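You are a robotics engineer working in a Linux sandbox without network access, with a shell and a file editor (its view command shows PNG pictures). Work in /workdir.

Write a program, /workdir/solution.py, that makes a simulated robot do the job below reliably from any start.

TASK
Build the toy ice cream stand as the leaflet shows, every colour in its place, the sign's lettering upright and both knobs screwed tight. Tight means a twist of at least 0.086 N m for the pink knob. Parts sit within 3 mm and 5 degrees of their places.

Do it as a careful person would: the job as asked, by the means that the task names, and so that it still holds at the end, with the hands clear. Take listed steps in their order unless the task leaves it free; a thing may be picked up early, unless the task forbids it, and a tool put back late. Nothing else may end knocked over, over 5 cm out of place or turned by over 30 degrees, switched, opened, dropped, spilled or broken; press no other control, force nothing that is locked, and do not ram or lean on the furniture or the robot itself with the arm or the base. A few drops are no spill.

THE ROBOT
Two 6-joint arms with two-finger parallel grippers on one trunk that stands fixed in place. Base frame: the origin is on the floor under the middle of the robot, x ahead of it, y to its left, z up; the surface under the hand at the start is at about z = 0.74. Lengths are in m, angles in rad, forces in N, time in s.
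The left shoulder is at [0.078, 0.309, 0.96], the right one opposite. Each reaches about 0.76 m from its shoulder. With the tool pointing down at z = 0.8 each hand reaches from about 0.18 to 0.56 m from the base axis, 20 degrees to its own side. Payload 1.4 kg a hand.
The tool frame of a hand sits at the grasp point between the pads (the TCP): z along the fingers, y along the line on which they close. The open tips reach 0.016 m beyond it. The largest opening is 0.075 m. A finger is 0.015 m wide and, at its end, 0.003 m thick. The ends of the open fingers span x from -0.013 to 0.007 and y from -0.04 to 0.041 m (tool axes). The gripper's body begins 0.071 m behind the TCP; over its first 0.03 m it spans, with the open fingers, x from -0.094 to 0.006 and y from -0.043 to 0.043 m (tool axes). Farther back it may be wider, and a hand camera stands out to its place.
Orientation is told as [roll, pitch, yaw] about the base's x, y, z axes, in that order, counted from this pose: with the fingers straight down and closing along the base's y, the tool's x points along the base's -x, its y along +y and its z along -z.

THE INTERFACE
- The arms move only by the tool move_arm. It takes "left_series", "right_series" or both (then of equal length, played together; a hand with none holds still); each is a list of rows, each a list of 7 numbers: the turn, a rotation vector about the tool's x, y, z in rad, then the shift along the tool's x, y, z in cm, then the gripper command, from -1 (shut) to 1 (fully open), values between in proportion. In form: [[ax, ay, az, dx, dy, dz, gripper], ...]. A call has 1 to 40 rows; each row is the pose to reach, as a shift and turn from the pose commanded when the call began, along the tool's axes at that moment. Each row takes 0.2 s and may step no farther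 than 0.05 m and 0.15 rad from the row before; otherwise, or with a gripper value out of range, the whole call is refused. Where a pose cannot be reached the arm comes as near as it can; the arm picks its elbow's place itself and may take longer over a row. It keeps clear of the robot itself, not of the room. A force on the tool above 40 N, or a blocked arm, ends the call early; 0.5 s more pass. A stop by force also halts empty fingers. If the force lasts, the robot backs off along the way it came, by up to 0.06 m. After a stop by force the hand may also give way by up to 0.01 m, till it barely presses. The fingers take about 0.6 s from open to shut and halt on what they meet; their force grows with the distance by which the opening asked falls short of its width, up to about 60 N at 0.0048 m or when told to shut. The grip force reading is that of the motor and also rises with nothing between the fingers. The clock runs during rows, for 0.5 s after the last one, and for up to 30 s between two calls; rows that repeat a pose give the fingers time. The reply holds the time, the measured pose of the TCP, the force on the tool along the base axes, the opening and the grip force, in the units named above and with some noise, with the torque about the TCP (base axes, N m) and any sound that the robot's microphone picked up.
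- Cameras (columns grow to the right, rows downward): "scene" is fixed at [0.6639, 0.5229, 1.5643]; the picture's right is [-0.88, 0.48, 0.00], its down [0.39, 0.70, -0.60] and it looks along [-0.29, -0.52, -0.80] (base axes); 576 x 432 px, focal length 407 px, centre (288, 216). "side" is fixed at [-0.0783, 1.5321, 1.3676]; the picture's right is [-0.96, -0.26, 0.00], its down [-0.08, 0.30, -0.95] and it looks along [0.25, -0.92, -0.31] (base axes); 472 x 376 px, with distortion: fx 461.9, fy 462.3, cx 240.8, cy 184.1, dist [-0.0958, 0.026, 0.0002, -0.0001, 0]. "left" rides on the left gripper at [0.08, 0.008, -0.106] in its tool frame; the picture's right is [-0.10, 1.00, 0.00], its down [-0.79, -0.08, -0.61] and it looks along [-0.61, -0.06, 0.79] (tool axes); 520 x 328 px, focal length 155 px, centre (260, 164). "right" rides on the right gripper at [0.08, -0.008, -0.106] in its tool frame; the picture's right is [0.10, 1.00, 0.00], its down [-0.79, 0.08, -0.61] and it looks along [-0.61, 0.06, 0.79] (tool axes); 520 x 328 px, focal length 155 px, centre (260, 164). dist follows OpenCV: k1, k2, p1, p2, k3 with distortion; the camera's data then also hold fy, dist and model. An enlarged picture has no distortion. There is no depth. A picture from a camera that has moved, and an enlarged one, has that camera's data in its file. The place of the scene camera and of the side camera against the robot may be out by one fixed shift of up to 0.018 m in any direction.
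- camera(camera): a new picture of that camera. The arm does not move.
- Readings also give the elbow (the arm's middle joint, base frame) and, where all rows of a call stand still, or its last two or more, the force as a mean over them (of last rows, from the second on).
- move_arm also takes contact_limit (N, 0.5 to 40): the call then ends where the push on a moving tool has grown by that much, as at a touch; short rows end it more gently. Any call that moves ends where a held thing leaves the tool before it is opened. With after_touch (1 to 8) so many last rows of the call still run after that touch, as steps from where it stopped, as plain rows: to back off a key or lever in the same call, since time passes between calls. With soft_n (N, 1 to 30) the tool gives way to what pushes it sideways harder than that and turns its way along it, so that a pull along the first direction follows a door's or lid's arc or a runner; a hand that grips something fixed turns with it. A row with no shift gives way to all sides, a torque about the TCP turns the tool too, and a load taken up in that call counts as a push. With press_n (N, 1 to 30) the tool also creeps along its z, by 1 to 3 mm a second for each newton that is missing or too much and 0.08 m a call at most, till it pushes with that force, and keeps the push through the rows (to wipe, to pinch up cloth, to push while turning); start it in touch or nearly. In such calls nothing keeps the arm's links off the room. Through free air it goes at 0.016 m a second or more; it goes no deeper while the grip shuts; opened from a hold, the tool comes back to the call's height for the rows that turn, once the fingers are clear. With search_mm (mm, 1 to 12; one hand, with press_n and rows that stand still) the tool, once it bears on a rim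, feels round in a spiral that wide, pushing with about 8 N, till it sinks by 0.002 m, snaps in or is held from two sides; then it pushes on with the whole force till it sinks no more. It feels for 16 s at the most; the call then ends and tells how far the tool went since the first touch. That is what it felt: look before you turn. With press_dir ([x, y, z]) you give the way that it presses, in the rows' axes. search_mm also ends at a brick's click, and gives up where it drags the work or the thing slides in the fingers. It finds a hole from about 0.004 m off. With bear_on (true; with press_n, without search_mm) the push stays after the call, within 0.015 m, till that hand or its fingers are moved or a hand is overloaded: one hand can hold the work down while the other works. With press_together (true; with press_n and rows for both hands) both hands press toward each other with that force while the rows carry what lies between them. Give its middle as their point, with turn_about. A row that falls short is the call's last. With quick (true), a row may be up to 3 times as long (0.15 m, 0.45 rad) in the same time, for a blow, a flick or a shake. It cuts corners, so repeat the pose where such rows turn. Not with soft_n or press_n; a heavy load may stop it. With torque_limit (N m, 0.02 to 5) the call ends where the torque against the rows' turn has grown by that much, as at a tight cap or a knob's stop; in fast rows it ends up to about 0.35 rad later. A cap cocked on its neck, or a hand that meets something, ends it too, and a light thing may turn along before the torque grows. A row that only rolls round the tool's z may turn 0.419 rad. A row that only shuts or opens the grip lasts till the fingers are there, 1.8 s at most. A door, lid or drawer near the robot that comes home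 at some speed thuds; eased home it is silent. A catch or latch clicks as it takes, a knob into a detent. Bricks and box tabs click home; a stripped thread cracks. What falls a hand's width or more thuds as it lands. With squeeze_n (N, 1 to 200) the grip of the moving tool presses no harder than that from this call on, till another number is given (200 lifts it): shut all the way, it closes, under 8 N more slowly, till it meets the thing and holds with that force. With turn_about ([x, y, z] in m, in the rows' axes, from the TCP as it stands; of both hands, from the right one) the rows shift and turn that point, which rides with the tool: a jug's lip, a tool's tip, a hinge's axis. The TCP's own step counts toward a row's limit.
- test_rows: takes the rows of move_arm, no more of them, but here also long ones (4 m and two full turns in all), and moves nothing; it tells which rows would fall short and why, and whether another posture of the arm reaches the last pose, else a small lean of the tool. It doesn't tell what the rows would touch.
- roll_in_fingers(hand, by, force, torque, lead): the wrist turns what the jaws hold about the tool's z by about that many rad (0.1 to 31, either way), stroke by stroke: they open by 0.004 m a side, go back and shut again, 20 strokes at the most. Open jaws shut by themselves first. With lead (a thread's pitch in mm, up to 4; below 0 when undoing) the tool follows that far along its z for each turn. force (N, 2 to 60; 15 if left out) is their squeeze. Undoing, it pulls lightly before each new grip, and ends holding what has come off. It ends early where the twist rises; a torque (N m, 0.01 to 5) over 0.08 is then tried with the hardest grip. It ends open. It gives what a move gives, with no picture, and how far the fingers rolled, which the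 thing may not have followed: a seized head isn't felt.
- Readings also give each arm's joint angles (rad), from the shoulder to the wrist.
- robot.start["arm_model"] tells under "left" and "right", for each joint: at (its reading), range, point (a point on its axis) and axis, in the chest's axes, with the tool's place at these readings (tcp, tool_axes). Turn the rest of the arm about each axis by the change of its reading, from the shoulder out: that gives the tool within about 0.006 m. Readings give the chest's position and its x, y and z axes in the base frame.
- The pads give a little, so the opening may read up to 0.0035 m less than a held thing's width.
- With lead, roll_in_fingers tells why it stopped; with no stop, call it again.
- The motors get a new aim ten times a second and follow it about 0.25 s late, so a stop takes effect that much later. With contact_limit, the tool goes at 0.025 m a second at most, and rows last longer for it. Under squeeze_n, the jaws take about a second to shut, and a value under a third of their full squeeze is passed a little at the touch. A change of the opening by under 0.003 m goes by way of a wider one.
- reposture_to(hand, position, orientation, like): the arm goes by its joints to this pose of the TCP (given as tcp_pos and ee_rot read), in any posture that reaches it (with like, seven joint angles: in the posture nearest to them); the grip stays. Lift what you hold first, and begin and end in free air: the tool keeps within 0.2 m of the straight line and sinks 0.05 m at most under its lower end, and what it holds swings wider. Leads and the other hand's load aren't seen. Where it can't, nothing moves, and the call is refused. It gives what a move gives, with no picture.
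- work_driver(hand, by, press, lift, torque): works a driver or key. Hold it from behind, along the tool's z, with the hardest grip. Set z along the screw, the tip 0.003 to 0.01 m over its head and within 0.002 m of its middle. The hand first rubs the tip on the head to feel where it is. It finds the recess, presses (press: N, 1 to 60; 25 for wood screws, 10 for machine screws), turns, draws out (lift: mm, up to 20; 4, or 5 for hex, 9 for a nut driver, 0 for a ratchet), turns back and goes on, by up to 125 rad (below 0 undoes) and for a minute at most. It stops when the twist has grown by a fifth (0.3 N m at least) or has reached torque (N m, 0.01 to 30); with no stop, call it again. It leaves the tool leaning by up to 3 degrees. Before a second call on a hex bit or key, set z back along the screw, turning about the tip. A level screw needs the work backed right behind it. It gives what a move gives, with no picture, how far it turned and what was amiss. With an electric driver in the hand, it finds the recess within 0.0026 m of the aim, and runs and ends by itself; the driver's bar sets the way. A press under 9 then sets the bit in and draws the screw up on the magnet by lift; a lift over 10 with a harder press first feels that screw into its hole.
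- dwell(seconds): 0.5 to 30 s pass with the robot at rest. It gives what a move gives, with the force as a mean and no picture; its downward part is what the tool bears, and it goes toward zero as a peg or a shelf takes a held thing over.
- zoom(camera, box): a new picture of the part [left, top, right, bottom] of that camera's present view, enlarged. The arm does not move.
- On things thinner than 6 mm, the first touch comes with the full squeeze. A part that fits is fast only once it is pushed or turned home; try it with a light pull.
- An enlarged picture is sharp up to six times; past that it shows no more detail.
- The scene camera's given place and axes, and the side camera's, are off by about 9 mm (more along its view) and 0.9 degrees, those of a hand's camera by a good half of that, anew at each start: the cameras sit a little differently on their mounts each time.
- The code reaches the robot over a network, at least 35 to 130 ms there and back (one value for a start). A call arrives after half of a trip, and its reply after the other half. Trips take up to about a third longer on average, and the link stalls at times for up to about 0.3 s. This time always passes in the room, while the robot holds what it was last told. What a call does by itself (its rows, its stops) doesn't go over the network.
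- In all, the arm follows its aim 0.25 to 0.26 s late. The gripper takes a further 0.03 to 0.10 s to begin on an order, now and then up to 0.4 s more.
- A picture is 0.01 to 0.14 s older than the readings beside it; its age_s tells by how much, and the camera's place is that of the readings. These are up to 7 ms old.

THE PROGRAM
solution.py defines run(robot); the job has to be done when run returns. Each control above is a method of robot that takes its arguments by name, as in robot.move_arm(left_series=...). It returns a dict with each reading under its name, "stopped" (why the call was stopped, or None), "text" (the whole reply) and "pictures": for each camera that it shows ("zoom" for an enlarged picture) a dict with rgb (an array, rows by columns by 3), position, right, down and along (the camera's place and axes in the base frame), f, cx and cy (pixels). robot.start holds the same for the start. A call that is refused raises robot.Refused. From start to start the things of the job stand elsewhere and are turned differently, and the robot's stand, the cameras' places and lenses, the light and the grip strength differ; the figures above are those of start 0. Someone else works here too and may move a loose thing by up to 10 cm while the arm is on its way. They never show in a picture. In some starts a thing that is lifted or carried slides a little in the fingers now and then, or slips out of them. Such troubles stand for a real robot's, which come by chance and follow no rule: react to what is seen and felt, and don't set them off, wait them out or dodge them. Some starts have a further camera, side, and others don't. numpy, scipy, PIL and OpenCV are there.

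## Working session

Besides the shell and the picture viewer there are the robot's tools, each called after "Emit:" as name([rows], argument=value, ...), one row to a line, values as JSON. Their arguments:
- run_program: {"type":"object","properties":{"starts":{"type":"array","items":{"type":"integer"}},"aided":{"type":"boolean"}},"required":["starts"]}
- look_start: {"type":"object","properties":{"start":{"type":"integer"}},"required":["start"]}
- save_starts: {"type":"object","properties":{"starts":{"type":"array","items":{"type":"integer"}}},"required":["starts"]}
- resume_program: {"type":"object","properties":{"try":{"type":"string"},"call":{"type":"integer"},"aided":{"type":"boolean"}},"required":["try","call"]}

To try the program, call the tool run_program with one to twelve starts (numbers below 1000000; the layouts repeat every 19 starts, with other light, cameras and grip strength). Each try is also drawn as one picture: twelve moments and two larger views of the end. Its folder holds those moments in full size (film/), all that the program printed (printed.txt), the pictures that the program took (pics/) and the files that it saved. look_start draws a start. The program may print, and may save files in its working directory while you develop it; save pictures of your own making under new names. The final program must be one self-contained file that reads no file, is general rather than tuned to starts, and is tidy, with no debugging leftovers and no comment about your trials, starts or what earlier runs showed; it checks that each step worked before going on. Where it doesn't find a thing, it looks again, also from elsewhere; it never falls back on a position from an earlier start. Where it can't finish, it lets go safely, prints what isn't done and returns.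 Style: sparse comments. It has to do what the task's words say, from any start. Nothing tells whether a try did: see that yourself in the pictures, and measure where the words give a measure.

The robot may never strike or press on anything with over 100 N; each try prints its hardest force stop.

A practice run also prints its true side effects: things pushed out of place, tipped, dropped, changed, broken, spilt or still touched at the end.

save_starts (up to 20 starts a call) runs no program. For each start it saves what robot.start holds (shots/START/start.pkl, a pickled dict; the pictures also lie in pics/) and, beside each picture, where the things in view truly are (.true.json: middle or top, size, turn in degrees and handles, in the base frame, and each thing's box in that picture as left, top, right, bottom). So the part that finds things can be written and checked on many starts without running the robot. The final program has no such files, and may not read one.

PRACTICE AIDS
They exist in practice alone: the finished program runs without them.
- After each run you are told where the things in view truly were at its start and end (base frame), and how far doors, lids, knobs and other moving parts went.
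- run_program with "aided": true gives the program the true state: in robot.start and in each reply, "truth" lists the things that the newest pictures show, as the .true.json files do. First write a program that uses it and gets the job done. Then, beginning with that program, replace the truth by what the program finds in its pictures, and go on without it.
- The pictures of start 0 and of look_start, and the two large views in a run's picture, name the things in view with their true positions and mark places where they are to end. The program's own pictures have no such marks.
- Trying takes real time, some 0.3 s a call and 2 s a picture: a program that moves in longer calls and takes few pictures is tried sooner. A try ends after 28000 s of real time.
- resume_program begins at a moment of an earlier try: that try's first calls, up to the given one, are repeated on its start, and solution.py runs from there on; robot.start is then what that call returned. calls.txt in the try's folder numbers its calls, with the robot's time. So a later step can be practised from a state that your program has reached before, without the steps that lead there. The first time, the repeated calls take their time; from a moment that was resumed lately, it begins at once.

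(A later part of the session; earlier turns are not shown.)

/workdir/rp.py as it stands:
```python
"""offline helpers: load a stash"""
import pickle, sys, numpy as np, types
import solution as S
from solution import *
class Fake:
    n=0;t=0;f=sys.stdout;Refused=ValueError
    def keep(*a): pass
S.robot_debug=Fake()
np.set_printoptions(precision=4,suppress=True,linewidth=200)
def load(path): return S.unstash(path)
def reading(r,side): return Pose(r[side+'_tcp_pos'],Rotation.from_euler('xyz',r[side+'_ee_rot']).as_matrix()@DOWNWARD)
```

```bash
cd /workdir && cat src/d_arm.py; cat ed.py; cat e34.py; cat e15.py
```

```text
# ---------------------------------------------------------------- arms

class Chain:
    """Nominal kinematics of one arm."""
    OFFSET, UPPER, FORE, LINK, HAND = 0.02, 0.264, (-0.06, 0.245), 0.074, np.array([0.044, 0.0, 0.1662])
    JOINTS = [0, 1, 3, 4, 5, 6]

    def __init__(self, model, chest):
        self.range = np.array(model["range"])[self.JOINTS]
        self.range[3, 1] -= 0.035
        self.base = np.array([*model["point"][0][:2], 0.0]) + chest
        self.sign = np.sign(model["axis"][0][2])

    def solve(self, p, R):
        """Joint angles, the margin to the limits, and the places of elbow, forearm end and wrist."""
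        wrist = p - R @ self.HAND
        w = wrist - self.base
        azimuth = heading(w)
        out = np.stack([np.cos(azimuth), np.sin(azimuth), 0 * azimuth], -1)
        x, z = R[..., 0], R[..., 2]
        pitch = np.arctan2((z * out).sum(-1), z[..., 2]) % (2 * np.pi)
        q5 = np.arccos(np.clip(self.sign * (z * np.cross(UP, out)).sum(-1), -1, 1))
        sin, cos = np.sin(pitch)[..., None], np.cos(pitch)[..., None]
        e = out * cos - UP * sin
        q6 = self.sign * np.arctan2((np.cross(e, x) * z).sum(-1), (e * x).sum(-1))
        end = wrist - self.LINK * (out * sin + UP * cos)
        r, h = ((end - self.base) * out).sum(-1) - self.OFFSET, end[..., 2] - self.base[2]
        fore = np.hypot(*self.FORE)
        bend = np.arccos(np.clip((r * r + h * h - self.UPPER ** 2 - fore ** 2) / (2 * self.UPPER * fore), -1, 1))
        q2 = np.arctan2(r, h) - np.arctan2(fore * np.sin(bend), self.UPPER + fore * np.cos(bend))
        q3 = bend - np.arctan2(*self.FORE)
        q = np.stack([self.sign * azimuth, q2, q3, pitch - q2 - q3, q5, q6], -1)
        margin = np.minimum(q - self.range[:, 0], self.range[:, 1] - q).min(-1)
        margin = np.minimum(margin, np.minimum(q3 - 0.5, 1.2 - abs(q5 - np.pi / 2)))
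        elbow = self.base + out * (self.OFFSET + self.UPPER * np.sin(q2))[..., None] \
            + UP * self.UPPER * np.cos(q2)[..., None]
        return q, margin, (elbow, end, wrist)

    def links(self, pose):
        """Each joint's point, its link's axes and its own axis."""
        q, _, (elbow, end, wrist) = self.solve(pose.p, pose.R)
        turn, pitches = rz(self.sign * q[..., 0]), np.cumsum(q[..., 1:4], -1).T
        R = [np.eye(3), turn] + [turn @ mat(np.multiply.outer(a, [0, 1, 0])) for a in pitches]
        R.append(R[4] @ mat(np.multiply.outer(q[..., 4], [self.sign, 0, 0])))
        points = [self.base, self.base + turn[..., 0] * self.OFFSET, elbow, end, wrist, wrist]
        axes = [UP * self.sign] + [turn[..., 1]] * 3 + [R[4][..., 0] * self.sign, pose.R[..., 2] * self.sign]
        return q, list(zip(points, R, axes))


class Bend:
    """Bayesian linear model of how far the hand truly lies from its readings."""
    WAVES, NOISE = 40, np.array([0.0004] * 3 + [0.0013] * 3)

    def __init__(self, chain):
        self.chain = chain
        rng = np.random.default_rng(0)
        self.wave, self.phase = rng.normal(size=(self.WAVES, 6)), rng.uniform(0, 2 * np.pi, self.WAVES)
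        n = 6 * 7 + 10 + 6 * self.WAVES
        self.mean, self.cov = np.zeros(n), np.eye(n)

    def effect(self, pose, play, weights):
        """The shift and turn of the hand for each column of weights: every link and joint is a little off."""
        q, links = self.chain.links(pose)
        parts = iter(np.split(weights, np.cumsum([3, 3, 1, 1, 3] + [3, 3, 1] * 5 + [3, 3])))
        shift = turn = 0
        for i, (point, R, axis) in enumerate(links):
            spin, slip, angle = R @ next(parts) * 0.007, R @ next(parts) * 0.0015, next(parts) * 0.023
            if i == 0:
                angle, slip = angle + next(parts) * play * 0.002, slip + next(parts) * 0.015
            spin = spin + axis[..., None] * angle
            shift, turn = shift + slip + np.cross(spin, (pose.p - point)[..., None], axis=-2), turn + spin
        shift, turn = shift + pose.R @ next(parts) * 0.006, turn + pose.R @ next(parts) * 0.008
        waves = np.cos(q @ self.wave.T + self.phase) * np.sqrt(2 / self.WAVES)
        rest = np.tensordot(waves, next(parts).reshape(6, self.WAVES, -1), (-1, 1))
        return np.concatenate([shift, turn], -2) + rest * np.repeat([0.0006, 0.004], 3)[:, None]

    def features(self, pose, play):
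        return self.effect(pose, play, np.eye(len(self.mean)))

    def error(self, pose, play):
        return self.effect(pose, play, self.mean[:, None])[..., 0]

    def spread(self, pose, play):
        A = self.features(pose, play)
        return A @ self.cov @ A.T + np.diag(self.NOISE ** 2)

    def learn(self, pose, play, pull, information):
        """Takes in a sighting, given as its information and its pull away from the prediction."""
        A = self.features(pose, play)
        gain = self.cov @ A.T @ np.linalg.inv(np.eye(6) + information @ self.spread(pose, play))
        self.mean = self.mean + gain @ pull
        self.cov = self.cov - gain @ information @ A @ self.cov


# the finger's cross-sections along the tool: z, least and most x, thickness
FINGER = [(16, -9, 4, 3), (-14, -38, 6, 8), (-50, -75, 6, 23), (-70, -94, 6, 28)]


def finger(side, low, high):
    return Piece("dark", np.array([[x, side * y, z] for z, back, front, thick in (low, high)
                                   for x in (back, front) for y in (0, thick)]) / 1000, rough=0.0003)


FINGERS = {side: [finger(side, *pair) for pair in zip(FINGER, FINGER[1:])] for side in (-1, 1)}
HAND = [block("dark", 50, 45, -105, -71, -44, rough=0.002), block("dark", 34, 34, -200, -105, -44, rough=0.001),
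        block("dark", 30, 30, -196, -136, -90, rough=0.001)]
LENS = [Piece("dark", np.array([[x, y, z] for x, z in ((89, -98), (104, -117), (85, -132), (70, -113))
                                for y in (-19, 19)]) / 1000, rough=0.001),
        block("dark", 40, 8, -150, -118, 30, rough=0.001)]
LIMBS = [block("dark", 40, 40, -35, 1000 * length + 35, rough=0.002) for length in (0.074, 0.252, 0.264)]
SHAPES["tip-1"], SHAPES["tip1"] = Shape(FINGERS[-1][:1]), Shape(FINGERS[1][:1])


def zoom_box(frame, picture, points, most):
    """The part of a camera's picture that holds these points."""
    q = frame.pose.inv()(points)
    u = picture["f"] * q[:, :2] / np.maximum(q[:, 2:], 0.01) + [picture["cx"], picture["cy"]]
    size = np.array(picture["rgb"].shape[1::-1], float)
    low, high = np.clip(u.min(0), 0, size), np.clip(u.max(0), 0, size)
    span = size * np.clip(((high - low) / size).max(), 1 / most, 1)
    low = np.clip((low + high - span) / 2, 0, size - span)
    return [int(round(v)) for v in (*low, *(low + span))]


def cube(centre, radius):
    return centre + radius * np.array([[x, y, z] for x in (-1, 1) for y in (-1, 1) for z in (-1, 1)])


class Camera:
    def __init__(self, robot, name, frame=None):
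        self.robot, self.name, self.first = robot, name, robot.start["pictures"][name]
        self.frame = frame or Frame(camera_pose(self.first), spread(0.012, 0.012, 0.02, 0.014, 0.014, 0.014))

    def take(self, points, most=6.0):
        box = zoom_box(self.frame, self.first, points, most)
        return self.robot.zoom(camera=self.name, box=box)["pictures"]["zoom"]


class Arm:
    """One arm, moved by where its fingers truly are."""

    def __init__(self, robot, side):
        self.robot, self.side = robot, side
        start = robot.start
        self.chain = Chain(start["arm_model"][side], np.array(start["chest position"]))
        self.bend = Bend(self.chain)
        self.play, self.azimuth, self.fingers, self.residue = 0.0, None, Pose(np.zeros(3)), np.zeros(6)
        self.hand, self.held = Frame(None), None
        self.opening = start[side + "_width"]
        self.note(start)
        self.command = self.parking = self.read
        self.mount = self.read.inv() * camera_pose(start["pictures"][side])
        self.camera = Camera(robot, side, Frame(self.mount, None, self.hand))

    def note(self, reply):
        side = self.side
        self.width = reply[side + "_width"]
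        self.force, self.torque = np.array(reply[side + "_force"]), np.array(reply[side + "_torque"])  #dbg
        self.set_reading(Pose(reply[side + "_tcp_pos"],
                              Rotation.from_euler("xyz", reply[side + "_ee_rot"]).as_matrix() @ DOWNWARD))

    def set_reading(self, read):
        azimuth = self.chain.solve(read.p, read.R)[0][0]
        if self.azimuth is not None:
            self.play = np.clip(self.play + (azimuth - self.azimuth) / 0.002, -1, 1)
        self.read, self.azimuth, pose = read, azimuth, self.true(read)
        axes = np.kron(np.eye(2), pose.R)
        self.hand.put(pose, axes.T @ self.bend.spread(read, self.play) @ axes)

    def error(self, read):
        return self.bend.error(read, self.play) + self.residue

    def true(self, read):
        return read.twisted(self.error(read)) * self.fingers

    @property
    def pose(self):
        return self.hand.local

    def reading_for(self, pose):
        goal = read = pose * self.fingers.inv()
        for _ in range(3):
            read = goal.twisted(-self.error(read))
        return read

    def learn(self, lasting=True):
        """Takes in what a fit has found out about the hand, for good or for this place only."""
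        axes = np.kron(np.eye(2), self.pose.R)
        after, before = np.linalg.inv(axes @ self.hand.cov @ axes.T), self.bend.spread(self.read, self.play)
        error = (self.pose * self.fingers.inv()).minus(self.read)
        if lasting:
            pull = after @ (error - self.error(self.read)) + (after - np.linalg.inv(before)) @ self.residue
            self.bend.learn(self.read, self.play, pull, after - np.linalg.inv(before))
        self.residue = error - self.bend.error(self.read, self.play)

    def solids(self, own_view=False, pose=None):
        pose = pose or self.pose
        found = [(piece, pose * Pose([0, side * self.width / 2, 0]), self) for side in (-1, 1) for piece in FINGERS[side]]
        found += [(piece, pose, self) for piece in HAND + ([] if own_view else LENS)]
        elbow, end, wrist = self.chain.solve(pose.p, pose.R)[2]
        joints = [wrist, end, elbow, self.chain.base]
        return found + [(limb, Pose(a, swing(UP, unit(b - a))), self) for limb, a, b in zip(LIMBS, joints, joints[1:])]

    def send(self, reads, **options):
        """Plays poses, given as readings, as the rows of one call."""
        grip = float(np.clip(2 * self.opening / 0.075 - 1, -1, 1))
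        steps = [self.command.inv() * r for r in reads]
        rows = [[*map(float, vec(s.R)), *map(float, 100 * s.p), grip] for s in steps]
        reply = self.robot.move_arm(**{self.side + "_series": rows}, **options)
        self.note(reply)
        short = "out of reach" in reply["text"]
        self.command = self.read if short or reply["stopped"] else reads[-1]
        if reply["stopped"] and "torque_limit" in options and "torque" in reply["stopped"]:
            return True
        if short or reply["stopped"]:
            raise Trouble(reply["stopped"] or f"the {self.side} arm fell short")
        return False

    def follow(self, reads, step=0.035, turn=0.12, rest=0, **options):
        """Returns whether the twist asked for has ended the move."""
        rows = between([self.command, *reads], step, turn)[1:] + [reads[-1]] * rest
        return any(self.send(rows[k:k + 40], **options) for k in range(0, len(rows), 40))

    def move(self, *poses, **options):
        return self.follow([self.reading_for(p) for p in poses], **options)

    def advance(self, *poses, step=0.008):
        """Moves by what is missing to these poses, so that the lag of the soft joints cancels."""
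        lag = self.command.minus(self.read)
        self.follow([self.reading_for(p).twisted(lag) for p in poses], step)

    def nudge(self, shift, step=0.012):
        self.follow([self.command.shifted(shift)], step)

    def arrive(self, *poses, **options):
        """Moves through free air, and finds the commanded pose again if a stop has left it uncertain."""
        self.move(*poses, rest=1, **options)
        if norm(self.read.minus(self.command) * [1, 1, 0.5, 0.15, 0.15, 0.15]) > 0.007:
            say("resync", self.read.minus(self.command) * 1000)  #dbg
            self.command = self.read
            self.move(poses[-1], rest=1)

    def open_to(self, width, **options):
        self.opening = min(width, 0.075)
        self.send([self.command] * 3, **options)
def edit(f,*pairs):
    s=open(f).read()
    if isinstance(pairs[0],str): pairs=list(zip(pairs[::2],pairs[1::2]))
    for a,b in pairs:
        assert s.count(a)==1,(f,a,s.count(a))
        s=s.replace(a,b)
    open(f,'w').write(s)
def swap(f,a,b,new):
    s=open(f).read(); i=s.index(a); j=s.index(b,i+1) if b else len(s); open(f,'w').write(s[:i]+new+s[j:])
from rp import *
run='runs/'+sys.argv[1]; side=sys.argv[2]; lo,hi=int(sys.argv[3]),int(sys.argv[4])
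log,vs=pickle.load(open(run+'/log.pkl','rb')); b=load(run+'/m01.pkl'); arm=b.arms[side=='right']
n0=int([l for l in open(run+'/dbg.txt') if 'STASH m01' in l][0].split()[-1]); cmd=arm.command
for i in range(n0+1,hi+1):
    name,k,r=log[i-1]
    if side+'_series' not in k: continue
    rows=k[side+'_series']; way=[cmd*Pose(np.array(x[3:6])/100,mat(x[:3])) for x in rows]; cmd=way[-1]
    P=reading(r,side)
    if i>=lo:
        print(i,len(rows),'t',r['time_s'],'lag',(P.minus(cmd)*1000).round(0),'q',np.array(r[side+'_joint angles'])[[0,1,3,4,5,6]],'cmd q',arm.chain.solve(cmd.p,cmd.R)[0],r[side+'_force'])
        if len(sys.argv)>5 and i==int(sys.argv[5]):
            for w in way: print('      ',w.p,arm.chain.solve(w.p,w.R)[:2])
    if r['stopped']: cmd=P
from e21 import *
import lg
O=[]
lg.say=lambda *a:O.append(a)
for n in map(int,sys.argv[1:]):
    b,st,seen=scene(n); T=b.things; T.append(Thing('trunk',ORIGIN)); t0=time.time(); out=f'{n}: '
    T+=[Thing('knob',Pose([*k,TABLE])) for k in json.load(open('knobs.json')).get(str(n),[(.3,.5),(.3,-.5)])]
    def ease(sign):
        global out
        b.pushes+=1
        lengthwise, outward = (sign.pose.R * np.sign(sign.pose.R[0])).T[:2]
        hooks = [hook for inward in (lengthwise, -lengthwise) for hook in b.hooks(sign, inward, outward)]
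        merit, arm, T, touch, push = max(hooks, key=lambda hook: hook[0])
        if merit==-np.inf: raise Trouble('x')
        out+=' hook:%s(%.1f)'%(arm.side[0],merit+100*(T.p[0]))
        inward=-np.sign(sign.pose.inv()(T.p)[0])*np.eye(3)[0]; outward=np.sign(sign.pose.R[0,1])*np.eye(3)[1]
        c=sign.pose(inward*0.06); a=-0.02/0.195*np.cross(inward,outward)[2]
        sign.local=sign.local.twisted(np.r_[sign.pose.R@inward*0.012,0,0,a],c)
    b.ease_out=ease
    for seat in b.seats:
        while not seat.thing:
            try: pick,target=b.rescue() or b.choose(seat)
            except Trouble: out+=f' {seat.kind[:3]}:NONE'; seat.thing=[t for t in b.loose() if t.kind==seat.kind][0]; seat.thing.local=seat.pose(b.counter); break
            out+=' %s:%s%d%s%s(%.1f)'%(pick.thing.kind[:3],pick.arm.side[0],round(np.degrees(np.pi-pick.grasp.lean)),'L%.2f'%pick.lean.lean if pick.lean.lean>.01 else '','' if target is seat else '>RELAY%s'%target.pose(b.counter).p[:2].round(2),pick.merit)
            pick.thing.local=target.pose(b.counter); target.thing=pick.thing
        if seat.kind=='knob':
            O.clear(); b.choose_stroke(seat); out+=' turn:%s%s/%s'%(O[0][1][0],O[0][2][5:],O[0][4][5:])
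        seat.done=True
    print(out,'%.0fs'%(time.time()-t0),flush=True)
```

```bash
cd /workdir && cat src/a_geo.py src/b_parts.py
```

```text
"""Builds the toy ice cream stand: cones, scoops, toppings, posts, sign and knobs.

Everything is measured by fitting the outlines of the known parts to the pictures. The counter
serves as the target that calibrates both arms and the fixed cameras.
"""
from contextlib import contextmanager, suppress
from itertools import islice, product, repeat

import cv2
import numpy as np
from scipy.sparse.csgraph import dijkstra
from scipy.spatial import ConvexHull
from scipy.spatial.transform import Rotation

TABLE = 0.74
UP = np.array([0.0, 0.0, 1.0])
DOWNWARD = np.diag([-1.0, 1.0, -1.0])
SIDES = ("left", "right")
norm = np.linalg.norm


class Trouble(Exception):
    """A step did not work."""


# ---------------------------------------------------------------- geometry

def mat(v):
    return Rotation.from_rotvec(v).as_matrix()


def vec(R):
    return Rotation.from_matrix(R).as_rotvec()


def rz(a):
    return mat(np.multiply.outer(a, UP))


def unit(v):
    return v / np.maximum(norm(v, axis=-1, keepdims=True), 1e-12)


def skew(v):
    return np.array([[0, -v[2], v[1]], [v[2], 0, -v[0]], [-v[1], v[0], 0]])


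def wrap(a, period=2 * np.pi):
    return (a + period / 2) % period - period / 2


def heading(v):
    return np.arctan2(v[..., 1], v[..., 0])


def tool_axes(yaw, tilt):
    """Fingers pointing down, leaning by tilt toward the direction yaw."""
    return rz(yaw) @ mat(np.multiply.outer(tilt, [0.0, -1.0, 0.0])) @ DOWNWARD


def swing(a, b):
    """The least turn that takes the unit vector a to b."""
    c = np.cross(a, b)
    return mat(unit(c) * np.arctan2(norm(c), a @ b))


def spread(*sd):
    return np.diag(np.square(sd))


class Pose:
    """A place and its axes, or an array of them."""

    def __init__(self, p, R=None):
        self.p = np.array(p, float)
        self.R = np.eye(3) if R is None else R

    def __call__(self, points):
        p = self.p[..., None, :] if np.ndim(points) > 1 else self.p
        return np.asarray(points) @ np.swapaxes(self.R, -1, -2) + p

    def __mul__(self, other):
        return Pose((self.R @ other.p[..., None])[..., 0] + self.p, self.R @ other.R)

    def __getitem__(self, k):
        return Pose(self.p[k], self.R[k])

    def inv(self):
        back = np.swapaxes(self.R, -1, -2)
        return Pose(-(back @ self.p[..., None])[..., 0], back)

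    def shifted(self, d):
        return Pose(self.p + d, self.R)

    def raised(self, dz):
        return self.shifted(dz * UP)

    def twisted(self, x, about=None):
        """Shifted by x[:3] and turned by x[3:] round a point."""
        about = self.p if about is None else about
        turn = mat(x[3:])
        return Pose(about + turn @ (self.p - about) + x[:3], turn @ self.R)

    def minus(self, other):
        return np.r_[self.p - other.p, vec(self.R @ other.R.T)]

    @property
    def yaw(self):
        return heading(self.R[..., 0])

    @property
    def lean(self):
        return np.arccos(np.clip(self.R[..., 2, 2], -1, 1))


def stack(poses):
    return Pose([p.p for p in poses], np.array([p.R for p in poses]))


def between(poses, step, turn):
    """The poses with more put in, so that no step is longer than this."""
    way = [poses[0]]
    for a, b in zip(poses, poses[1:]):
        d = b.minus(a)
        n = int(np.ceil(max(norm(d[:3]) / step, norm(d[3:]) / turn, 1e-6)))
        way += [a.twisted(d * k / n) for k in range(1, n + 1)]
    return way


class Frame:
    """An uncertain pose that may ride on another. Its covariance is told in its own axes."""

    def __init__(self, local, cov=None, parent=None):
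        self.local, self.cov, self.parent = local, cov, parent

    @property
    def pose(self):
        return self.parent.pose * self.local if self.parent else self.local

    def line(self):
        return [self] + (self.parent.line() if self.parent else [])

    def put(self, pose, cov, parent=None):
        self.local, self.cov, self.parent = parent.pose.inv() * pose if parent else pose, cov, parent


# ---------------------------------------------------------------- the parts (sizes in mm)

# hue in degrees, how far it may stray, least and most saturation, least and most brightness
COLOURS = {
    "counter": (42, 11, 0.1, 0.85, 0.45, 1.0),
    "wood": (32, 10, 0.48, 1.0, 0.15, 1.0),
    "peg": (33, 11, 0.35, 1.0, 0.15, 1.0),
    "white": (0, 180, 0.0, 0.33, 0.3, 1.0),
    "cream": (0, 180, 0.0, 0.4, 0.35, 1.0),
    "paper": (0, 180, 0.0, 0.45, 0.2, 1.0),
    "pink": (-13, 12, 0.33, 0.65, 0.3, 1.0),
    "magenta": (-13, 7, 0.62, 0.92, 0.2, 1.0),
    "red": (0, 4, 0.72, 1.0, 0.16, 1.0),
    "orange": (21, 7, 0.64, 1.0, 0.24, 1.0),
    "brown": (16, 8, 0.52, 1.0, 0.05, 0.38),
    "yellow": (47, 8, 0.58, 1.0, 0.28, 1.0),
    "green": (101, 17, 0.35, 0.75, 0.2, 1.0),
    "mint": (125, 40, 0.17, 0.5, 0.12, 1.0),
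    "blue": (203, 10, 0.42, 0.85, 0.18, 1.0),
    "purple": (286, 24, 0.40, 0.95, 0.13, 1.0),
    "dark": (0, 180, 0.0, 1.0, 0.0, 0.2),
}


def ring(radius, z=0.0, x=0.0, y=0.0, n=32):
    a = np.arange(n) * 2 * np.pi / n
    return np.c_[x + radius * np.cos(a), y + radius * np.sin(a), np.full(n, z)] / 1000


def oblong(dx, dy, z=0.0, x=0.0, y=0.0):
    return np.array([[x + i * dx, y + j * dy, z] for i, j in ((-1, -1), (1, -1), (1, 1), (-1, 1))]) / 1000


class Piece:
    """A convex lump of one colour; rough is how far its true outline may stray from it."""

    def __init__(self, colour, vertices, turned=False, rough=0.0001):
        self.colour, self.vertices, self.turned, self.rough = colour, vertices, turned, rough
        self.hull = ConvexHull(vertices)
        self.planes = np.unique(self.hull.equations.round(7), axis=0)
        low, high = vertices.min(0), vertices.max(0)
        self.centre, self.half = (low + high) / 2, (high - low) / 2
        self.radius = norm(vertices - self.centre, axis=1).max()

    def surface(self, count):
        """Points scattered over it, with their normals."""
        rng, corners = np.random.default_rng(0), self.vertices[self.hull.simplices]
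        area = norm(np.cross(corners[:, 1] - corners[:, 0], corners[:, 2] - corners[:, 0]), axis=1)
        k = rng.choice(len(area), count, p=area / area.sum())
        return (corners[k] * rng.dirichlet([1, 1, 1], count)[..., None]).sum(1), self.hull.equations[k, :3]

    def crossing(self, eye, points, margin):
        """Where the rays from the eye (0) to the points (1) enter it; infinity where they miss."""
        a = self.planes[:, :3] @ eye + self.planes[:, 3] - margin
        b = points @ self.planes[:, :3].T + self.planes[:, 3] - margin
        t = a / np.where(a == b, 1e-12, a - b)
        enter, leave = np.where(a >= b, t, 0).max(1), np.where(a < b, t, np.inf).min(1)
        return np.where(enter < leave, enter, np.inf)

    def distance(self, points):
        """From the cylinder or box round it."""
        d = abs(points - self.centre)
        if self.turned:
            d = np.stack([np.hypot(d[..., 0], d[..., 1]), d[..., 2]], -1) - self.half[1:]
        else:
            d = d - self.half
        return norm(np.maximum(d, 0), axis=-1) + np.minimum(d.max(-1), 0)


def lathe(colour, *profile, rough=0.0001):
    return Piece(colour, np.vstack([ring(r, z) for r, z in profile]), True, rough)


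def block(colour, dx, dy, low, high, x=0.0, y=0.0, rough=0.0001):
    return Piece(colour, np.vstack([oblong(dx, dy, z, x, y) for z in (low, high)]), False, rough)


class Rim:
    """The border of a flat face, with the face on its left. A chamfer adds a second, sunken loop."""

    def __init__(self, colour, loop, normal=UP, sunken=None):
        self.colour, self.loop, self.normal, self.sunken = colour, loop, np.array(normal), sunken


def hole(colour, loop, sunken):
    return Rim(colour, loop[::-1], UP, sunken[::-1])


def thinned(points, gap, most):
    chosen, distance = [], np.full(len(points), np.inf)
    while len(chosen) < most and distance.max() > gap:
        chosen.append(points[distance.argmax()])
        distance = np.minimum(distance, norm(points - chosen[-1], axis=1))
    return np.array(chosen)


class Shape:
    """turns: how many ways round its axis look alike (0: any). grips: x, height, width and cost of each."""

    def __init__(self, pieces, rims=(), turns=0, grips=()):
        self.pieces, self.rims, self.turns, self.grips = pieces, rims, turns, np.array(grips) / 1000
        self.vertices = np.vstack([p.vertices for p in pieces])
        low, high = self.vertices.min(0), self.vertices.max(0)
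        self.centre, self.height = (low + high) / 2, high[2]
        self.radius = norm(self.vertices - self.centre, axis=1).max()
        self.skin = thinned(np.vstack([self.vertices] + [p.surface(300)[0] for p in pieces]), 0.012, 120)


def peg(z):
    return lathe("peg", (4.9, z), (4.9, z + 9.3), (3.6, z + 11))


def scoop(colour):
    dome = lathe(colour, (19.5, 5), (21.8, 13), (21.9, 19), (19.4, 25.9), (14.8, 31.6), (10.8, 34))
    return Shape([dome, peg(34), lathe(colour, (19, 0), (23.2, 3.8), (20.5, 5.5), rough=0.001)],
                 grips=[(0, 17, 44, 0), (0, 21, 43, 0.5), (0, 43, 10, 2)])


def label(side):
    loop = oblong(100 * -side, 18, 0, 0, 20)[:, [0, 2, 1]] + [0, 0.011 * side, 0]
    return Rim("magenta", loop, [0, side, 0])


ROUND_HOLES = [(x, -28.5) for x in (-70, 0, 70)]
SQUARE_HOLES = [(x, 44.5) for x in (-118, 118)]
SHAPES = {
    "counter": Shape(
        [block("counter", 140, 68, 0, 36, rough=0.0008)],
        [Rim("counter", oblong(140, 68, 36))]
        + [hole("counter", ring(18, 36, *h), ring(16.5, 34.5, *h)) for h in ROUND_HOLES]
        + [hole("counter", oblong(11.2, 11.2, 36, *h), oblong(9.7, 9.7, 34.5, *h)) for h in SQUARE_HOLES], turns=1),
    "cone": Shape([lathe("wood", (22, 43), (22, 55), (21, 56)), peg(56),
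                   lathe("wood", (15.9, 20), (20.1, 43)), lathe("wood", (15, 0), (15.9, 1.2), (15.9, 20))],
                  grips=[(0, 50, 44, 0), (0, 65, 10, 2)]),
    **{name: scoop(name) for name in ("pink", "yellow", "blue", "brown", "green", "purple")},
    "swirl": Shape([lathe("cream", (13, 0), (15.5, 6.5), (14.8, 13), (8.1, 26.6), (1.6, 35.2), rough=0.0007)], grips=[(0, 11, 29, 0), (0, 14, 29, 0.3), (0, 17, 29, 1)]),
    "cherry": Shape([lathe("red", (9.1, 0), (12.9, 4.6), (14, 11.3), (13.6, 17.8), (9, 25), (5, 27))], grips=[(0, 13, 28, 0), (0, 16, 28, 0.3), (0, 19, 28, 1)]),
    "toffee": Shape([lathe("orange", (10.3, 0), (11.3, 1), (11.3, 37), (10.3, 38))], grips=[(0, 22, 23, 0), (0, 30, 23, 0.5)]),
    "knob": Shape([lathe("magenta", (12, 0), (15.4, 3), (15.4, 17.5), (12, 23.5), (3.5, 26.3), rough=0.0004)],
                  grips=[(0, 13, 30.5, 0), (0, 15.5, 30.5, 0.3), (0, 18, 30.5, 1)]),
    "post": Shape([block("mint", 9, 9, 0, 160), lathe("peg", (5, 160), (5, 210), (3.5, 212))], turns=4,
                  grips=[(0, 140, 18, 0), (0, 115, 18, 0), (0, 90, 18, 0.2)]),
    "sign": Shape([block("white", 135, 11, 0, 40)],
                  [label(1), label(-1)] + [Rim("white", ring(5.9, 40, x)[::-1]) for x, _ in SQUARE_HOLES],
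                  turns=2, grips=[(x, z, 22, (x / 60) ** 2 + (z != 22))
                                  for x in range(-120, 121, 30) for z in (15, 22, 30)]),
    "trunk": Shape([block("dark", 121, 432, 796, 856, 41, rough=0.002)]),
    "holder": Shape([block("wood", 51, 30, 0, 20, rough=0.001)], turns=2),
    "leaflet": Shape([block("paper", 2, 210, 0, 297, 2, rough=0.001), block(None, 50, 200, 20, 200, 55)], turns=1),
}


class Thing(Frame):
    def __init__(self, kind, pose, cov=None, parent=None):
        super().__init__(pose, cov, parent)
        self.kind, self.shape = kind, SHAPES[kind]

    @property
    def centre(self):
        return self.pose(self.shape.centre)

    @property
    def fallen(self):
        return self.pose.lean > 0.3

    def solids(self):
        pose = self.pose
        return [(piece, pose, self) for piece in self.shape.pieces]

    def loosen(self, sideways, height, lean, yaw):
        """Sets its uncertainty, told in the world's axes."""
        axes = np.kron(np.eye(2), self.pose.R)
        self.cov = axes.T @ spread(sideways, sideways, height, lean, lean, yaw) @ axes

    def unsettle(self, sideways, yaw):
        """Makes its place on the table uncertain. A post has play in its holder, and what has fallen may roll."""
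        if self.fallen:
            self.loosen(sideways, 0.003, 0.12, 0.15)
        elif self.kind == "post":
            self.loosen(sideways, 0.002, 0.03, 4 * yaw)
        else:
            self.loosen(sideways, 0.0004, 0.003, yaw)
```

```bash
cd /workdir && export OMP_NUM_THREADS=1 && python3 e34.py 030_start2015 right 373 379 2>&1 | tail -12; grep -n -B12 -A3 "did not get to the swirl" runs/030_start2015/dbg.txt | cut -c1-220; echo; grep -n -B14 -A3 "did not get to the toffee" runs/030_start2030/dbg.txt | cut -c1-220
```

```text
374 20 t 684.0 lag [-2. -1. -9. -1. 15.  4.] q [ 0.456  1.073  0.986  0.497  1.499 -0.093] cmd q [ 0.4583  1.0594  0.986   0.4984  1.5073 -0.0895] [2.7, 1.5, -0.7]
378 4 t 686.8 lag [ 1. -1.  3.  4. -3.  3.] q [ 0.461  1.098  0.984  0.445  1.513 -0.089] cmd q [ 0.4634  1.1015  0.9864  0.444   1.517  -0.087 ] [1.0, 0.1, 0.2]
379 36 t 724.5 lag [ 2. -2. -3. -6.  3. -1.] q [-0.525 -0.106  1.854  1.314  1.55  -0.276] cmd q [-0.5267 -0.1148  1.852   1.3257  1.5437 -0.2777] [-2.6, 2.2, -2.3]
234-[362 621]   look purple:0.93[84, 55, 69] counter:0.95[53, 83, 101] blue:0.97[83, 53, 69] green:0.98[95, 121, 112] pink:0.35[0, 0, 0] yellow:0.80[0, 11, 0] brown:0.88[0, 0, 30] cone:0.86[7, 5, 13] cone:0.35[0, 0, 0] c
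235-[365 628]   look purple:0.85[95, 66] counter:0.93[25, 97] blue:0.96[69, 50] green:0.98[95, 112] pink:0.35[0, 0] yellow:0.35[0, 0] brown:0.91[0, 30] cone:0.81[0, 12] cone:0.35[0, 0] cone:0.35[0, 0] hand [-0.3603 -0.69
236-[365 628]   aim [ 0.5 -1.6 23.2 -5.3 -8.1 -2.6]
237-[366 634]   down [ -0.9   0.8   0.6  -9.3 -10.    6. ] [ 0.5 -0.1  1.1]
238-[367 634]   home [  0.2  -0.6   0.4 -18.2 -17.3   5.9] [ 0.9 -1.6  2.2]
239-[372 637]   look purple:0.96[116, 78, 34] counter:0.95[49, 116, 251] blue:0.93[39, 21, 36] green:0.97[107, 112, 34] yellow:0.91[0, 11, 22] cone:0.87[10, 16, 18] cone:0.61[0, 0, 6] hand [ 0.4135  0.0245 -0.2209  0.577
240-[372 637]   confirm [   0.1    0.1    0.     5.8    4.7 1572.5]
241-[372 637] STASH m11 call 372
242-[372 637] choose swirl right 1.9 tilt 35 grip [ 0.  0. 17.] lean 0.00  [0.4 0.  0.9]
243-[372 637] travel left 0.018 [array([0.373, 0.033, 0.974]), array([0.317, 0.167, 1.009]), array([0.226, 0.339, 1.039]), array([0.11, 0.54, 1.  ])]
244-[373 650] travel right 0.018 [array([ 0.359, -0.325,  0.963]), array([ 0.509, -0.153,  0.903]), array([ 0.624, -0.07 ,  0.839]), array([ 0.583, -0.029,  0.811])]
245-[377 684]   look counter:0.97[34, 46, 182] swirl:0.98[44, 52, 32] hand [-1.1  0.7 -0.6  0.1 -0.3  1.9]
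246:[378 687] TROUBLE the fingers did not get to the swirl
247-[378 687] travel right 0.009 [array([ 0.588, -0.028,  0.854]), array([ 0.399, -0.224,  0.931]), array([ 0.24, -0.42,  1.  ])]
248-[409 724] counter 1.45 0.64 [ 0.447  -0.0495  0.74  ] -1.5775120160371439
249-[409 724] beliefs sig:1.4/76 pos:1.8/83 pos:1.4/62 blu:0.5/82 pur:1.4/78 gre:1.8/72 pin:0.6/82 yel:0.3/80 bro:1.9/64 che:1.1/53 tof:1.5/76 kno:0.9/79 kno:1.8/75 con:0.1/72 con:0.0/0 con:0.0/0 swi:1.7/77

313-[488 755]   at grasp [ 0.9  0.2  2.3  1.1 -5.   0.2]
314-[489 756]   width 0.0262 0.028
315-[490 758] travel right 0.018 [array([ 0.512, -0.035,  0.903]), array([0.423, 0.014, 0.94 ])]
316-[495 764]   look cherry:0.89[29, 23, 39, 33] counter:0.88[14, 77, 25, 24] blue:0.92[39, 25, 0, 0] purple:0.97[89, 47, 73, 56] green:0.97[110, 56, 127, 74] pink:0.94[0, 13, 41, 17] yellow:0.94[8, 30, 20, 9] brown:0.98
317-[499 775]   look cherry:0.93[45, 40, 32] counter:0.81[7, 22, 31] blue:0.87[20, 0, 0] purple:0.96[117, 73, 58] green:0.97[109, 124, 74] pink:0.92[0, 40, 17] yellow:0.86[0, 20, 12] brown:0.97[21, 72, 30] cone:0.35[0, 0
318-[499 775]   aim [-1.2  1.6 20.   0.4 -4.5 -2.8]
319-[500 783]   down [-0.8  2.2  0.7  4.9 -4.9  5.4] [1.5 2.8 0.5]
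320-[501 784]   home [  1.5   2.3   0.1   6.  -15.1   5.2] [1.8 1.6 1.8]
321-[506 787]   look cherry:0.96[50, 67, 42] blue:0.93[53, 0, 0] purple:0.96[100, 88, 74] green:0.97[85, 84, 44] pink:0.93[0, 40, 17] yellow:0.96[25, 32, 18] brown:0.96[37, 76, 28] cone:0.81[17, 0, 0] cone:0.88[0, 15, 16
322-[506 787]   confirm [ 0.3  0.3 -0.1  0.2  0.4  3.3]
323-[506 787] STASH m14 call 506
324-[506 787] choose toffee right 4.7 tilt 20 grip [ 0.  0. 22.] lean 0.00  [ 0.4 -0.1  0.9]
325-[506 787] travel right 0.018 [array([ 0.409, -0.001,  0.959]), array([ 0.311, -0.223,  0.818])]
326-[510 803]   look toffee:0.95[52, 56, 59] hand [-0.1  0.2 -0.2  0.7  2.1  0.1]
327:[511 805] TROUBLE the fingers did not get to the toffee
328-[511 805] travel right 0.018 [array([ 0.266, -0.267,  0.874]), array([ 0.24, -0.42,  1.  ])]
329-[540 810] counter 1.12 0.64 [0.4584 0.0096 0.74  ] -1.5632951601398928
330-[540 810] find post  0.07 [ 0.2106 -0.1573  0.7438] lean 0.07
```

```bash
cd /workdir && cat src/c_view.py; cat e21.py rp.py
```

```text
# ---------------------------------------------------------------- pictures and outlines

def camera_pose(picture):
    axes = np.array([picture["right"], picture["down"], picture["along"]]).T
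    return Pose(picture["position"], Rotation.from_matrix(axes).as_matrix())


def to_hsv(rgb):
    return cv2.cvtColor(np.float32(rgb / 255).reshape(-1, 1, 3), cv2.COLOR_RGB2HSV).reshape(rgb.shape)


def likeness(hsv, limits):
    """How well colours fit their limits, from 0 to 1."""
    hue, stray, pale, deep, dark, bright = np.moveaxis(np.asarray(limits, np.float32), -1, 0)
    h, s, v = np.moveaxis(hsv, -1, 0)
    off = np.maximum.reduce([(abs(wrap(h - hue, 360)) - stray) / (2 + 0.3 * stray), (pale - s) / 0.06,
                             (s - deep) / 0.06, (dark - v) / (0.01 + 0.25 * dark), (v - bright) / 0.15])
    return np.exp(-np.maximum(off, 0) ** 2)


SHADE = 0.7


def in_shade(limits):
    """The limits of colours in the hand's shadow, where white takes on the tint of the table."""
    return limits * [1, 1, 1, 1, 0.4, 1] + [0, 0, 0, 0.2, 0, 0] * (limits[:, 2:3] == 0)


def as_deep(a, b):
    """Near 0 where one colour is clearly paler than the other, as the table is beside a cone."""
    return np.clip(1.25 - abs(a[..., 1] - b[..., 1]) / 0.08, 0, 1)


class View:
    """A picture, the frame of its camera, and the robot's solids that may hide things in it."""

    def __init__(self, picture, frame, screens=list):
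        self.rgb = picture["rgb"]  #dbg
        self.frame, self.screens = frame, screens
        self.f, self.centre = picture["f"], np.array([picture["cx"], picture["cy"]]) - 0.5
        self.soft = cv2.GaussianBlur(np.float32(picture["rgb"]), (0, 0), 0.7)
        self.size = np.array(self.soft.shape[1::-1])

    def frozen(self):
        """Keeps it true after the arms have moved on."""
        self.frame, self.screens = Frame(self.frame.pose), self.screens().copy
        return self

    def pixels(self, points):
        pose = self.frame.pose
        q = (np.asarray(points) - pose.p) @ pose.R
        return self.f * q[..., :2] / np.maximum(q[..., 2:], 1e-3) + self.centre

    def rays(self, pixels):
        u = (np.asarray(pixels, float) - self.centre) / self.f
        return np.concatenate([u, np.ones(u.shape[:-1] + (1,))], -1) @ self.frame.pose.R.T

    def at_height(self, pixels, z):
        d, eye = self.rays(pixels), self.frame.pose.p
        return eye + d * ((z - eye[2]) / np.minimum(d[..., 2:], -1e-3))

    def scale(self, points):
        """Pixels to the metre at these points."""
        pose = self.frame.pose
        return self.f / np.maximum((points - pose.p) @ pose.R[:, 2], 1e-3)

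    def inside(self, pixels, margin=0):
        return ((pixels >= margin) & (pixels <= self.size - 1 - margin)).all(-1)

    def sample(self, pixels):
        u = np.float32(pixels).reshape(len(pixels), -1, 2)
        found = cv2.remap(self.soft, u, None, cv2.INTER_LINEAR, borderMode=cv2.BORDER_REPLICATE)
        return found.reshape(pixels.shape[:-1] + (3,))

    def lookup(self, mask, pixels):
        u = np.int32(np.clip(pixels + 0.5, 0, self.size - 1))
        return self.inside(pixels) & mask[u[..., 1], u[..., 0]]

    def hidden(self, points, solids, owner=None, colours=None):
        """Which points lie behind a solid or, given their colours, in front of one of the same colour."""
        eye, covered = self.frame.pose.p, np.zeros(len(points), bool)
        rays = unit(points - eye)
        for piece, pose, whose in solids:
            near = ~covered & (norm(np.cross(pose(piece.centre) - eye, rays), axis=1) < piece.radius + 0.01)
            if near.any():
                back = pose.inv()
                t = piece.crossing(back(eye), back(points[near]), -0.0002 if whose is owner else 3 * piece.rough)
                covered[near] = t < (0.999 if colours is None else np.where(colours[near] == piece.colour, 1.5, 0.999))
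        return covered


def along(view, loop, gap):
    """Evenly spaced points on a loop: the side that each lies on, and how far along it."""
    u = view.pixels(loop)
    length = np.minimum(norm(np.roll(u, -1, 0) - u, axis=1), 1500)
    ends = np.r_[0, np.cumsum(length)]
    n = int(np.clip(ends[-1] / gap, 6, 140))
    return np.interp((np.arange(n) + 0.5) / n * ends[-1], ends, np.arange(len(ends)))


def on_loop(view, loop, marks):
    """The points at these marks, and the picture's normals to the right of the loop."""
    k = marks.astype(int) % len(loop)
    side = np.roll(loop, -1, 0)[k] - loop[k]
    points = loop[k] + side * (marks % 1)[:, None]
    t = unit(view.pixels(points + 1e-3 * side) - view.pixels(points))
    return points, np.c_[-t[:, 1], t[:, 0]]


class Outline:
    """The edge points of a thing that a view should show, with normals that point out of its colour."""

    def __init__(self, view, thing, solids=(), gap=5.0, whole=False):
        pose, eye, parts = thing.pose, view.frame.pose.p, []
        for piece in (piece for piece in thing.shape.pieces if piece.colour):
            vertices = pose(piece.vertices)
            loop = vertices[cv2.convexHull(np.float32(view.pixels(vertices)), clockwise=True, returnPoints=False)[:, 0]]
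            points, normals = on_loop(view, loop, along(view, loop, gap))
            own = [solid for solid in thing.solids() if solid[0] is not piece]
            shown = ~view.hidden(points, own, thing, np.full(len(points), piece.colour))
            parts.append((points[shown], normals[shown], piece.colour, piece.rough, False))
        for rim in thing.shape.rims:
            loop = pose(rim.loop)
            if unit(eye - loop[0]) @ pose.R @ rim.normal > 0.15:
                marks = along(view, loop, gap)
                points, normals = on_loop(view, loop, marks)
                if rim.sunken is not None:
                    deeper = on_loop(view, pose(rim.sunken), marks)[0]
                    seen = ((view.pixels(deeper) - view.pixels(points)) * normals).sum(1) > 0
                    points[seen] = deeper[seen]
                parts.append((points, normals, rim.colour, 0.0001, True))
        points, normals = (np.vstack([part[k] for part in parts]) for k in (0, 1))
        colours, rough, rims = (np.concatenate([np.full(len(part[0]), part[k]) for part in parts]) for k in (2, 3, 4))
        keep = (whole | view.inside(view.pixels(points), 4)) & (view.scale(points) < view.f / 0.02)
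        others = [solid for solid in [*solids, *view.screens()] if solid[2] is not thing and not whole]
        keep[keep] = ~view.hidden(points[keep], others, thing, colours[keep])
        self.view, self.thing, self.share = view, thing, keep.mean()
        self.points, self.normals, self.rough, self.rims = points[keep], normals[keep], rough[keep], rims[keep]
        self.limits = np.array([COLOURS[c] for c in colours[keep]]).reshape(-1, 6)
        self.pixels, self.scale = view.pixels(self.points), view.scale(self.points)

    def slopes(self, frame):
        """How far each point moves along its normal as a frame that carries it shifts and turns."""
        camera, pose = self.view.frame.pose, frame.pose
        lean = ((self.pixels - self.view.centre) * self.normals).sum(1) / self.view.f
        g = (np.c_[self.normals, -lean] * self.scale[:, None]) @ camera.R.T
        return np.c_[g @ pose.R, np.cross(self.points - pose.p, g) @ pose.R]

    def trace(self, reach, choices=5):
        """The likeliest edges within reach of each point, as offsets along its normal and their merits."""
        s = np.arange(-np.ceil(reach.max()) - 5, np.ceil(reach.max()) + 5.1, 0.7)
        line = self.pixels[:, None] + s[None, :, None] * self.normals[:, None]
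        across = np.c_[-self.normals[:, 1], self.normals[:, 0]][:, None]
        colour = sum(self.view.sample(line + k * across) for k in (-1, 0, 1)) / 3
        change = np.gradient(colour, s, axis=1)
        grey = change.mean(2, keepdims=True)
        strength = np.sqrt(grey[..., 0] ** 2 + 1.5 * ((change - grey) ** 2).sum(2))
        hsv = to_hsv(colour)
        like = likeness(hsv, self.limits[:, None])
        inner = np.maximum(like, SHADE * likeness(hsv, in_shade(self.limits)[:, None]))
        inner = np.maximum(np.roll(inner, 3, 1), np.roll(inner, 5, 1))
        outer = np.minimum(np.roll(like, -3, 1), np.roll(like, -5, 1)) * as_deep(np.roll(hsv, -4, 1), np.roll(hsv, 4, 1))
        darker = self.rims[:, None] & (grey[..., 0] < 0)
        merit = strength ** 2 / (strength ** 2 + 4 + 30 * hsv[..., 2]) * (0.15 + 0.85 * inner) * (1 - 0.75 * outer * ~darker)
        before, after = np.roll(strength, 1, 1), np.roll(strength, -1, 1)
        merit *= (strength > before) & (strength >= after) & (abs(s) <= reach[:, None]) & self.view.inside(line, 1)
        peak = s + 0.35 * (before - after) / np.minimum(before + after - 2 * strength, -1e-6)
        best = np.argsort(-merit * np.exp(-0.5 * (s / reach[:, None]) ** 2), 1)[:, :choices]
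        return np.take_along_axis(peak, best, 1), np.take_along_axis(merit, best, 1)

    def slide(self, offsets, merits, reach, blur):
        """The shift of the whole outline that puts most of it on edges, and its mean merit there."""
        steps = np.linspace(-reach, reach, 2 * int(np.clip(reach / np.median(blur), 1, 10)) + 1)
        shifts = np.stack(np.meshgrid(steps, steps), -1).reshape(-1, 2)
        k = slice(None, None, 1 + len(offsets) // 120)
        miss = np.float32((offsets[k] - (shifts @ self.normals[k].T)[..., None]) / blur[k, None])
        score = (merits[k] / (1 + miss ** 2)).max(2).mean(1) * (1 - 0.1 * (shifts ** 2).sum(1) / reach ** 2)
        return shifts[score.argmax()], score.max()


def fit(views, things, solids=list, rounds=5, start=None, search=1.0):
    """Refines all uncertain frames of the views and things together, maybe from given starting poses.

    Returns, for each view and thing, the number of edge points looked for and the share that was found.
    """
    frames = []
    for frame in [f for item in [v.frame for v in views] + list(things) for f in item.line()]:
        if frame.cov is not None and frame not in frames:
            frames.append(frame)
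    pairs = [(view, thing) for view in views for thing in things]
    n = 6 * len(frames)
    prior = np.diag(np.r_[np.zeros(n), np.full(len(pairs), 1 / 0.3 ** 2)])
    for k, frame in enumerate(frames):
        prior[6 * k:6 * k + 6, 6 * k:6 * k + 6] = np.linalg.inv(frame.cov)
    origin, x, wide = [f.local for f in frames], np.zeros(len(prior)), np.linalg.inv(prior)
    information, report = prior, {}
    for frame, pose in (start or {}).items():
        k, change = frames.index(frame), frame.local.inv() * pose
        x[6 * k:6 * k + 6], frame.local = np.r_[change.p, vec(change.R)], pose
    for turn in range(rounds):
        around, rows, report = solids(), [], {pair: (0, 0.0) for pair in pairs}
        for k, (view, thing) in enumerate(pairs):
            outline = Outline(view, thing, around)
            if len(outline.points) < 4:
                continue
            J = np.zeros((len(outline.points), len(x)))
            for i, frame in enumerate(frames):
                sign = (frame in thing.line()) - (frame in view.frame.line())
                if sign:
                    J[:, 6 * i:6 * i + 6] = sign * outline.slopes(frame)
            J[:, n + k] = 1
            noise = np.hypot(0.45, outline.rough * outline.scale)
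            doubt = np.sqrt(((J @ wide) * J).sum(1)) * (search * 0.45 ** turn if turn < rounds - 1 else 0)
            reach, guess = np.minimum(3 * (doubt + noise) + 1.5, 70), np.zeros(len(J))
            offsets, merits = outline.trace(reach)
            if np.median(doubt) > 2.5:
                doubt = np.minimum(doubt, 25) / 2.5
                guess = outline.normals @ outline.slide(offsets, merits, np.median(reach), noise + doubt / 2)[0]
            rows.append((J, offsets - x[n + k], merits, noise, doubt, guess, np.full(len(J), k)))
        if not rows:
            break
        J, offsets, merits, noise, doubt, guess, owner = (np.concatenate(column) for column in zip(*rows))
        for cool in (1, 0.7, 0.5, 0.35, 0.25, 0.15, 0.1):
            sd = np.hypot(1.5 * noise, doubt * cool)[:, None]
            weights = merits * np.exp(-0.5 * ((offsets - guess[:, None]) / sd) ** 2)
            total = weights.sum(1) + 1e-9
            trust = total / (total + 0.12)
            w = trust / (4 * noise ** 2 + (doubt * cool) ** 2)
            information = prior + J.T @ (J * w[:, None])
            step = np.linalg.solve(information, J.T @ (w * (weights * offsets).sum(1) / total) - prior @ x)
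            guess = J @ step
        x = x + step
        for k, frame in enumerate(frames):
            frame.local = origin[k] * Pose(x[6 * k:6 * k + 3], mat(x[6 * k + 3:6 * k + 6]))
        report.update({pairs[k]: ((owner == k).sum(), (trust[owner == k] > 0.5).mean()) for k in set(owner)})
    cov = np.linalg.inv(information)
    for k, frame in enumerate(frames):
        frame.cov = cov[6 * k:6 * k + 6, 6 * k:6 * k + 6]
    return report


def share_found(report, thing):
    """The share of a thing's outline that a fit found in all views; undecided where little of it shows."""
    count, share = np.array([(0, 0)] + [result for (_, other), result in report.items() if other is thing]).T
    return (count @ share + 1.75) / (count.sum() + 5)
from lg import *
def say(*a): print('   ',*a)
def scene(n):
    st=pickle.load(open(f'shots/{n}/start.pkl','rb')); seen={}
    for cam in('scene','side','left','right'):
        try:
            for t in json.load(open(f'shots/{n}/pics/000_{cam}.true.json'))['things']: seen[(t['name'],*t['centre'])]=t
        except FileNotFoundError: pass
    T=true_things(list(seen.values()))
    class R: start=st; Refused=ValueError
    b=Builder(R); b.things=T; b.counter=[t for t in T if t.kind=='counter'][0]
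    p,q=[t for t in T if t.kind=='post']; T.append(Thing('holder', Pose([*(p.pose.p + q.pose.p)[:2] / 2, TABLE], rz(heading(p.pose.p - q.pose.p)))))
    return b,st,seen
if __name__=='__main__':
  for n in range(19):
    b,st,seen=scene(n); s=[t for t in b.things if t.kind=='sign'][0]; C=b.counter
    v=View(st['pictures']['scene'],Frame(camera_pose(st['pictures']['scene']))); t0=time.time()
    c=list(islice(sightings([v],'counter',stances('counter'),[]),3))
    print(n,'sign',s.pose.p[:2].round(3),'yaw %.0f'%np.degrees(s.pose.yaw),'tilt',[t['tilt'] for t in seen.values() if 'sign' in t['name']],'counter',C.pose.p[:2].round(2),'%.0f'%np.degrees(C.pose.yaw),[('%.0f'%(1000*norm(x.pose.p-C.pose.p)),'%.0f'%np.degrees(wrap(x.pose.yaw-C.pose.yaw,np.pi))) for x in c],'%.0fs'%(time.time()-t0))
"""offline helpers: load a stash"""
import pickle, sys, numpy as np, types
import solution as S
from solution import *
class Fake:
    n=0;t=0;f=sys.stdout;Refused=ValueError
    def keep(*a): pass
S.robot_debug=Fake()
np.set_printoptions(precision=4,suppress=True,linewidth=200)
def load(path): return S.unstash(path)
def reading(r,side): return Pose(r[side+'_tcp_pos'],Rotation.from_euler('xyz',r[side+'_ee_rot']).as_matrix()@DOWNWARD)
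```

```bash
cd /workdir && export OMP_NUM_THREADS=1 && python3 e34.py 030_start2030 right 506 512 2>&1 | tail -12; grep -n -B22 -A6 "TROUBLE.*[Ff]orce\|TROUBLE.*40" runs/030_start2021/dbg.txt | cut -c1-250 | tail -40
```

```text
507 20 t 802.6 lag [-2.  0.  0. -5. -2.  3.] q [ 0.267  0.087  2.417  0.48   1.216 -1.272] cmd q [ 0.2612  0.0934  2.4117  0.481   1.2116 -1.2751] [-0.7, -0.5, 0.6]
511 5 t 805.0 lag [ 10.   3.  10.   6. -40.  -0.] q [ 0.262  0.157  2.442  0.34   1.216 -1.272] cmd q [ 0.2564  0.1831  2.4577  0.3411  1.2099 -1.2755] [0.1, 0.3, 5.5]
512 19 t 809.9 lag [ 1.  1.  0.  4. -1.  3.] q [-0.579 -0.173  1.895  1.267  1.534 -0.267] cmd q [-0.583  -0.1757  1.8984  1.2653  1.5374 -0.2683] [0.4, -0.1, -0.1]
```

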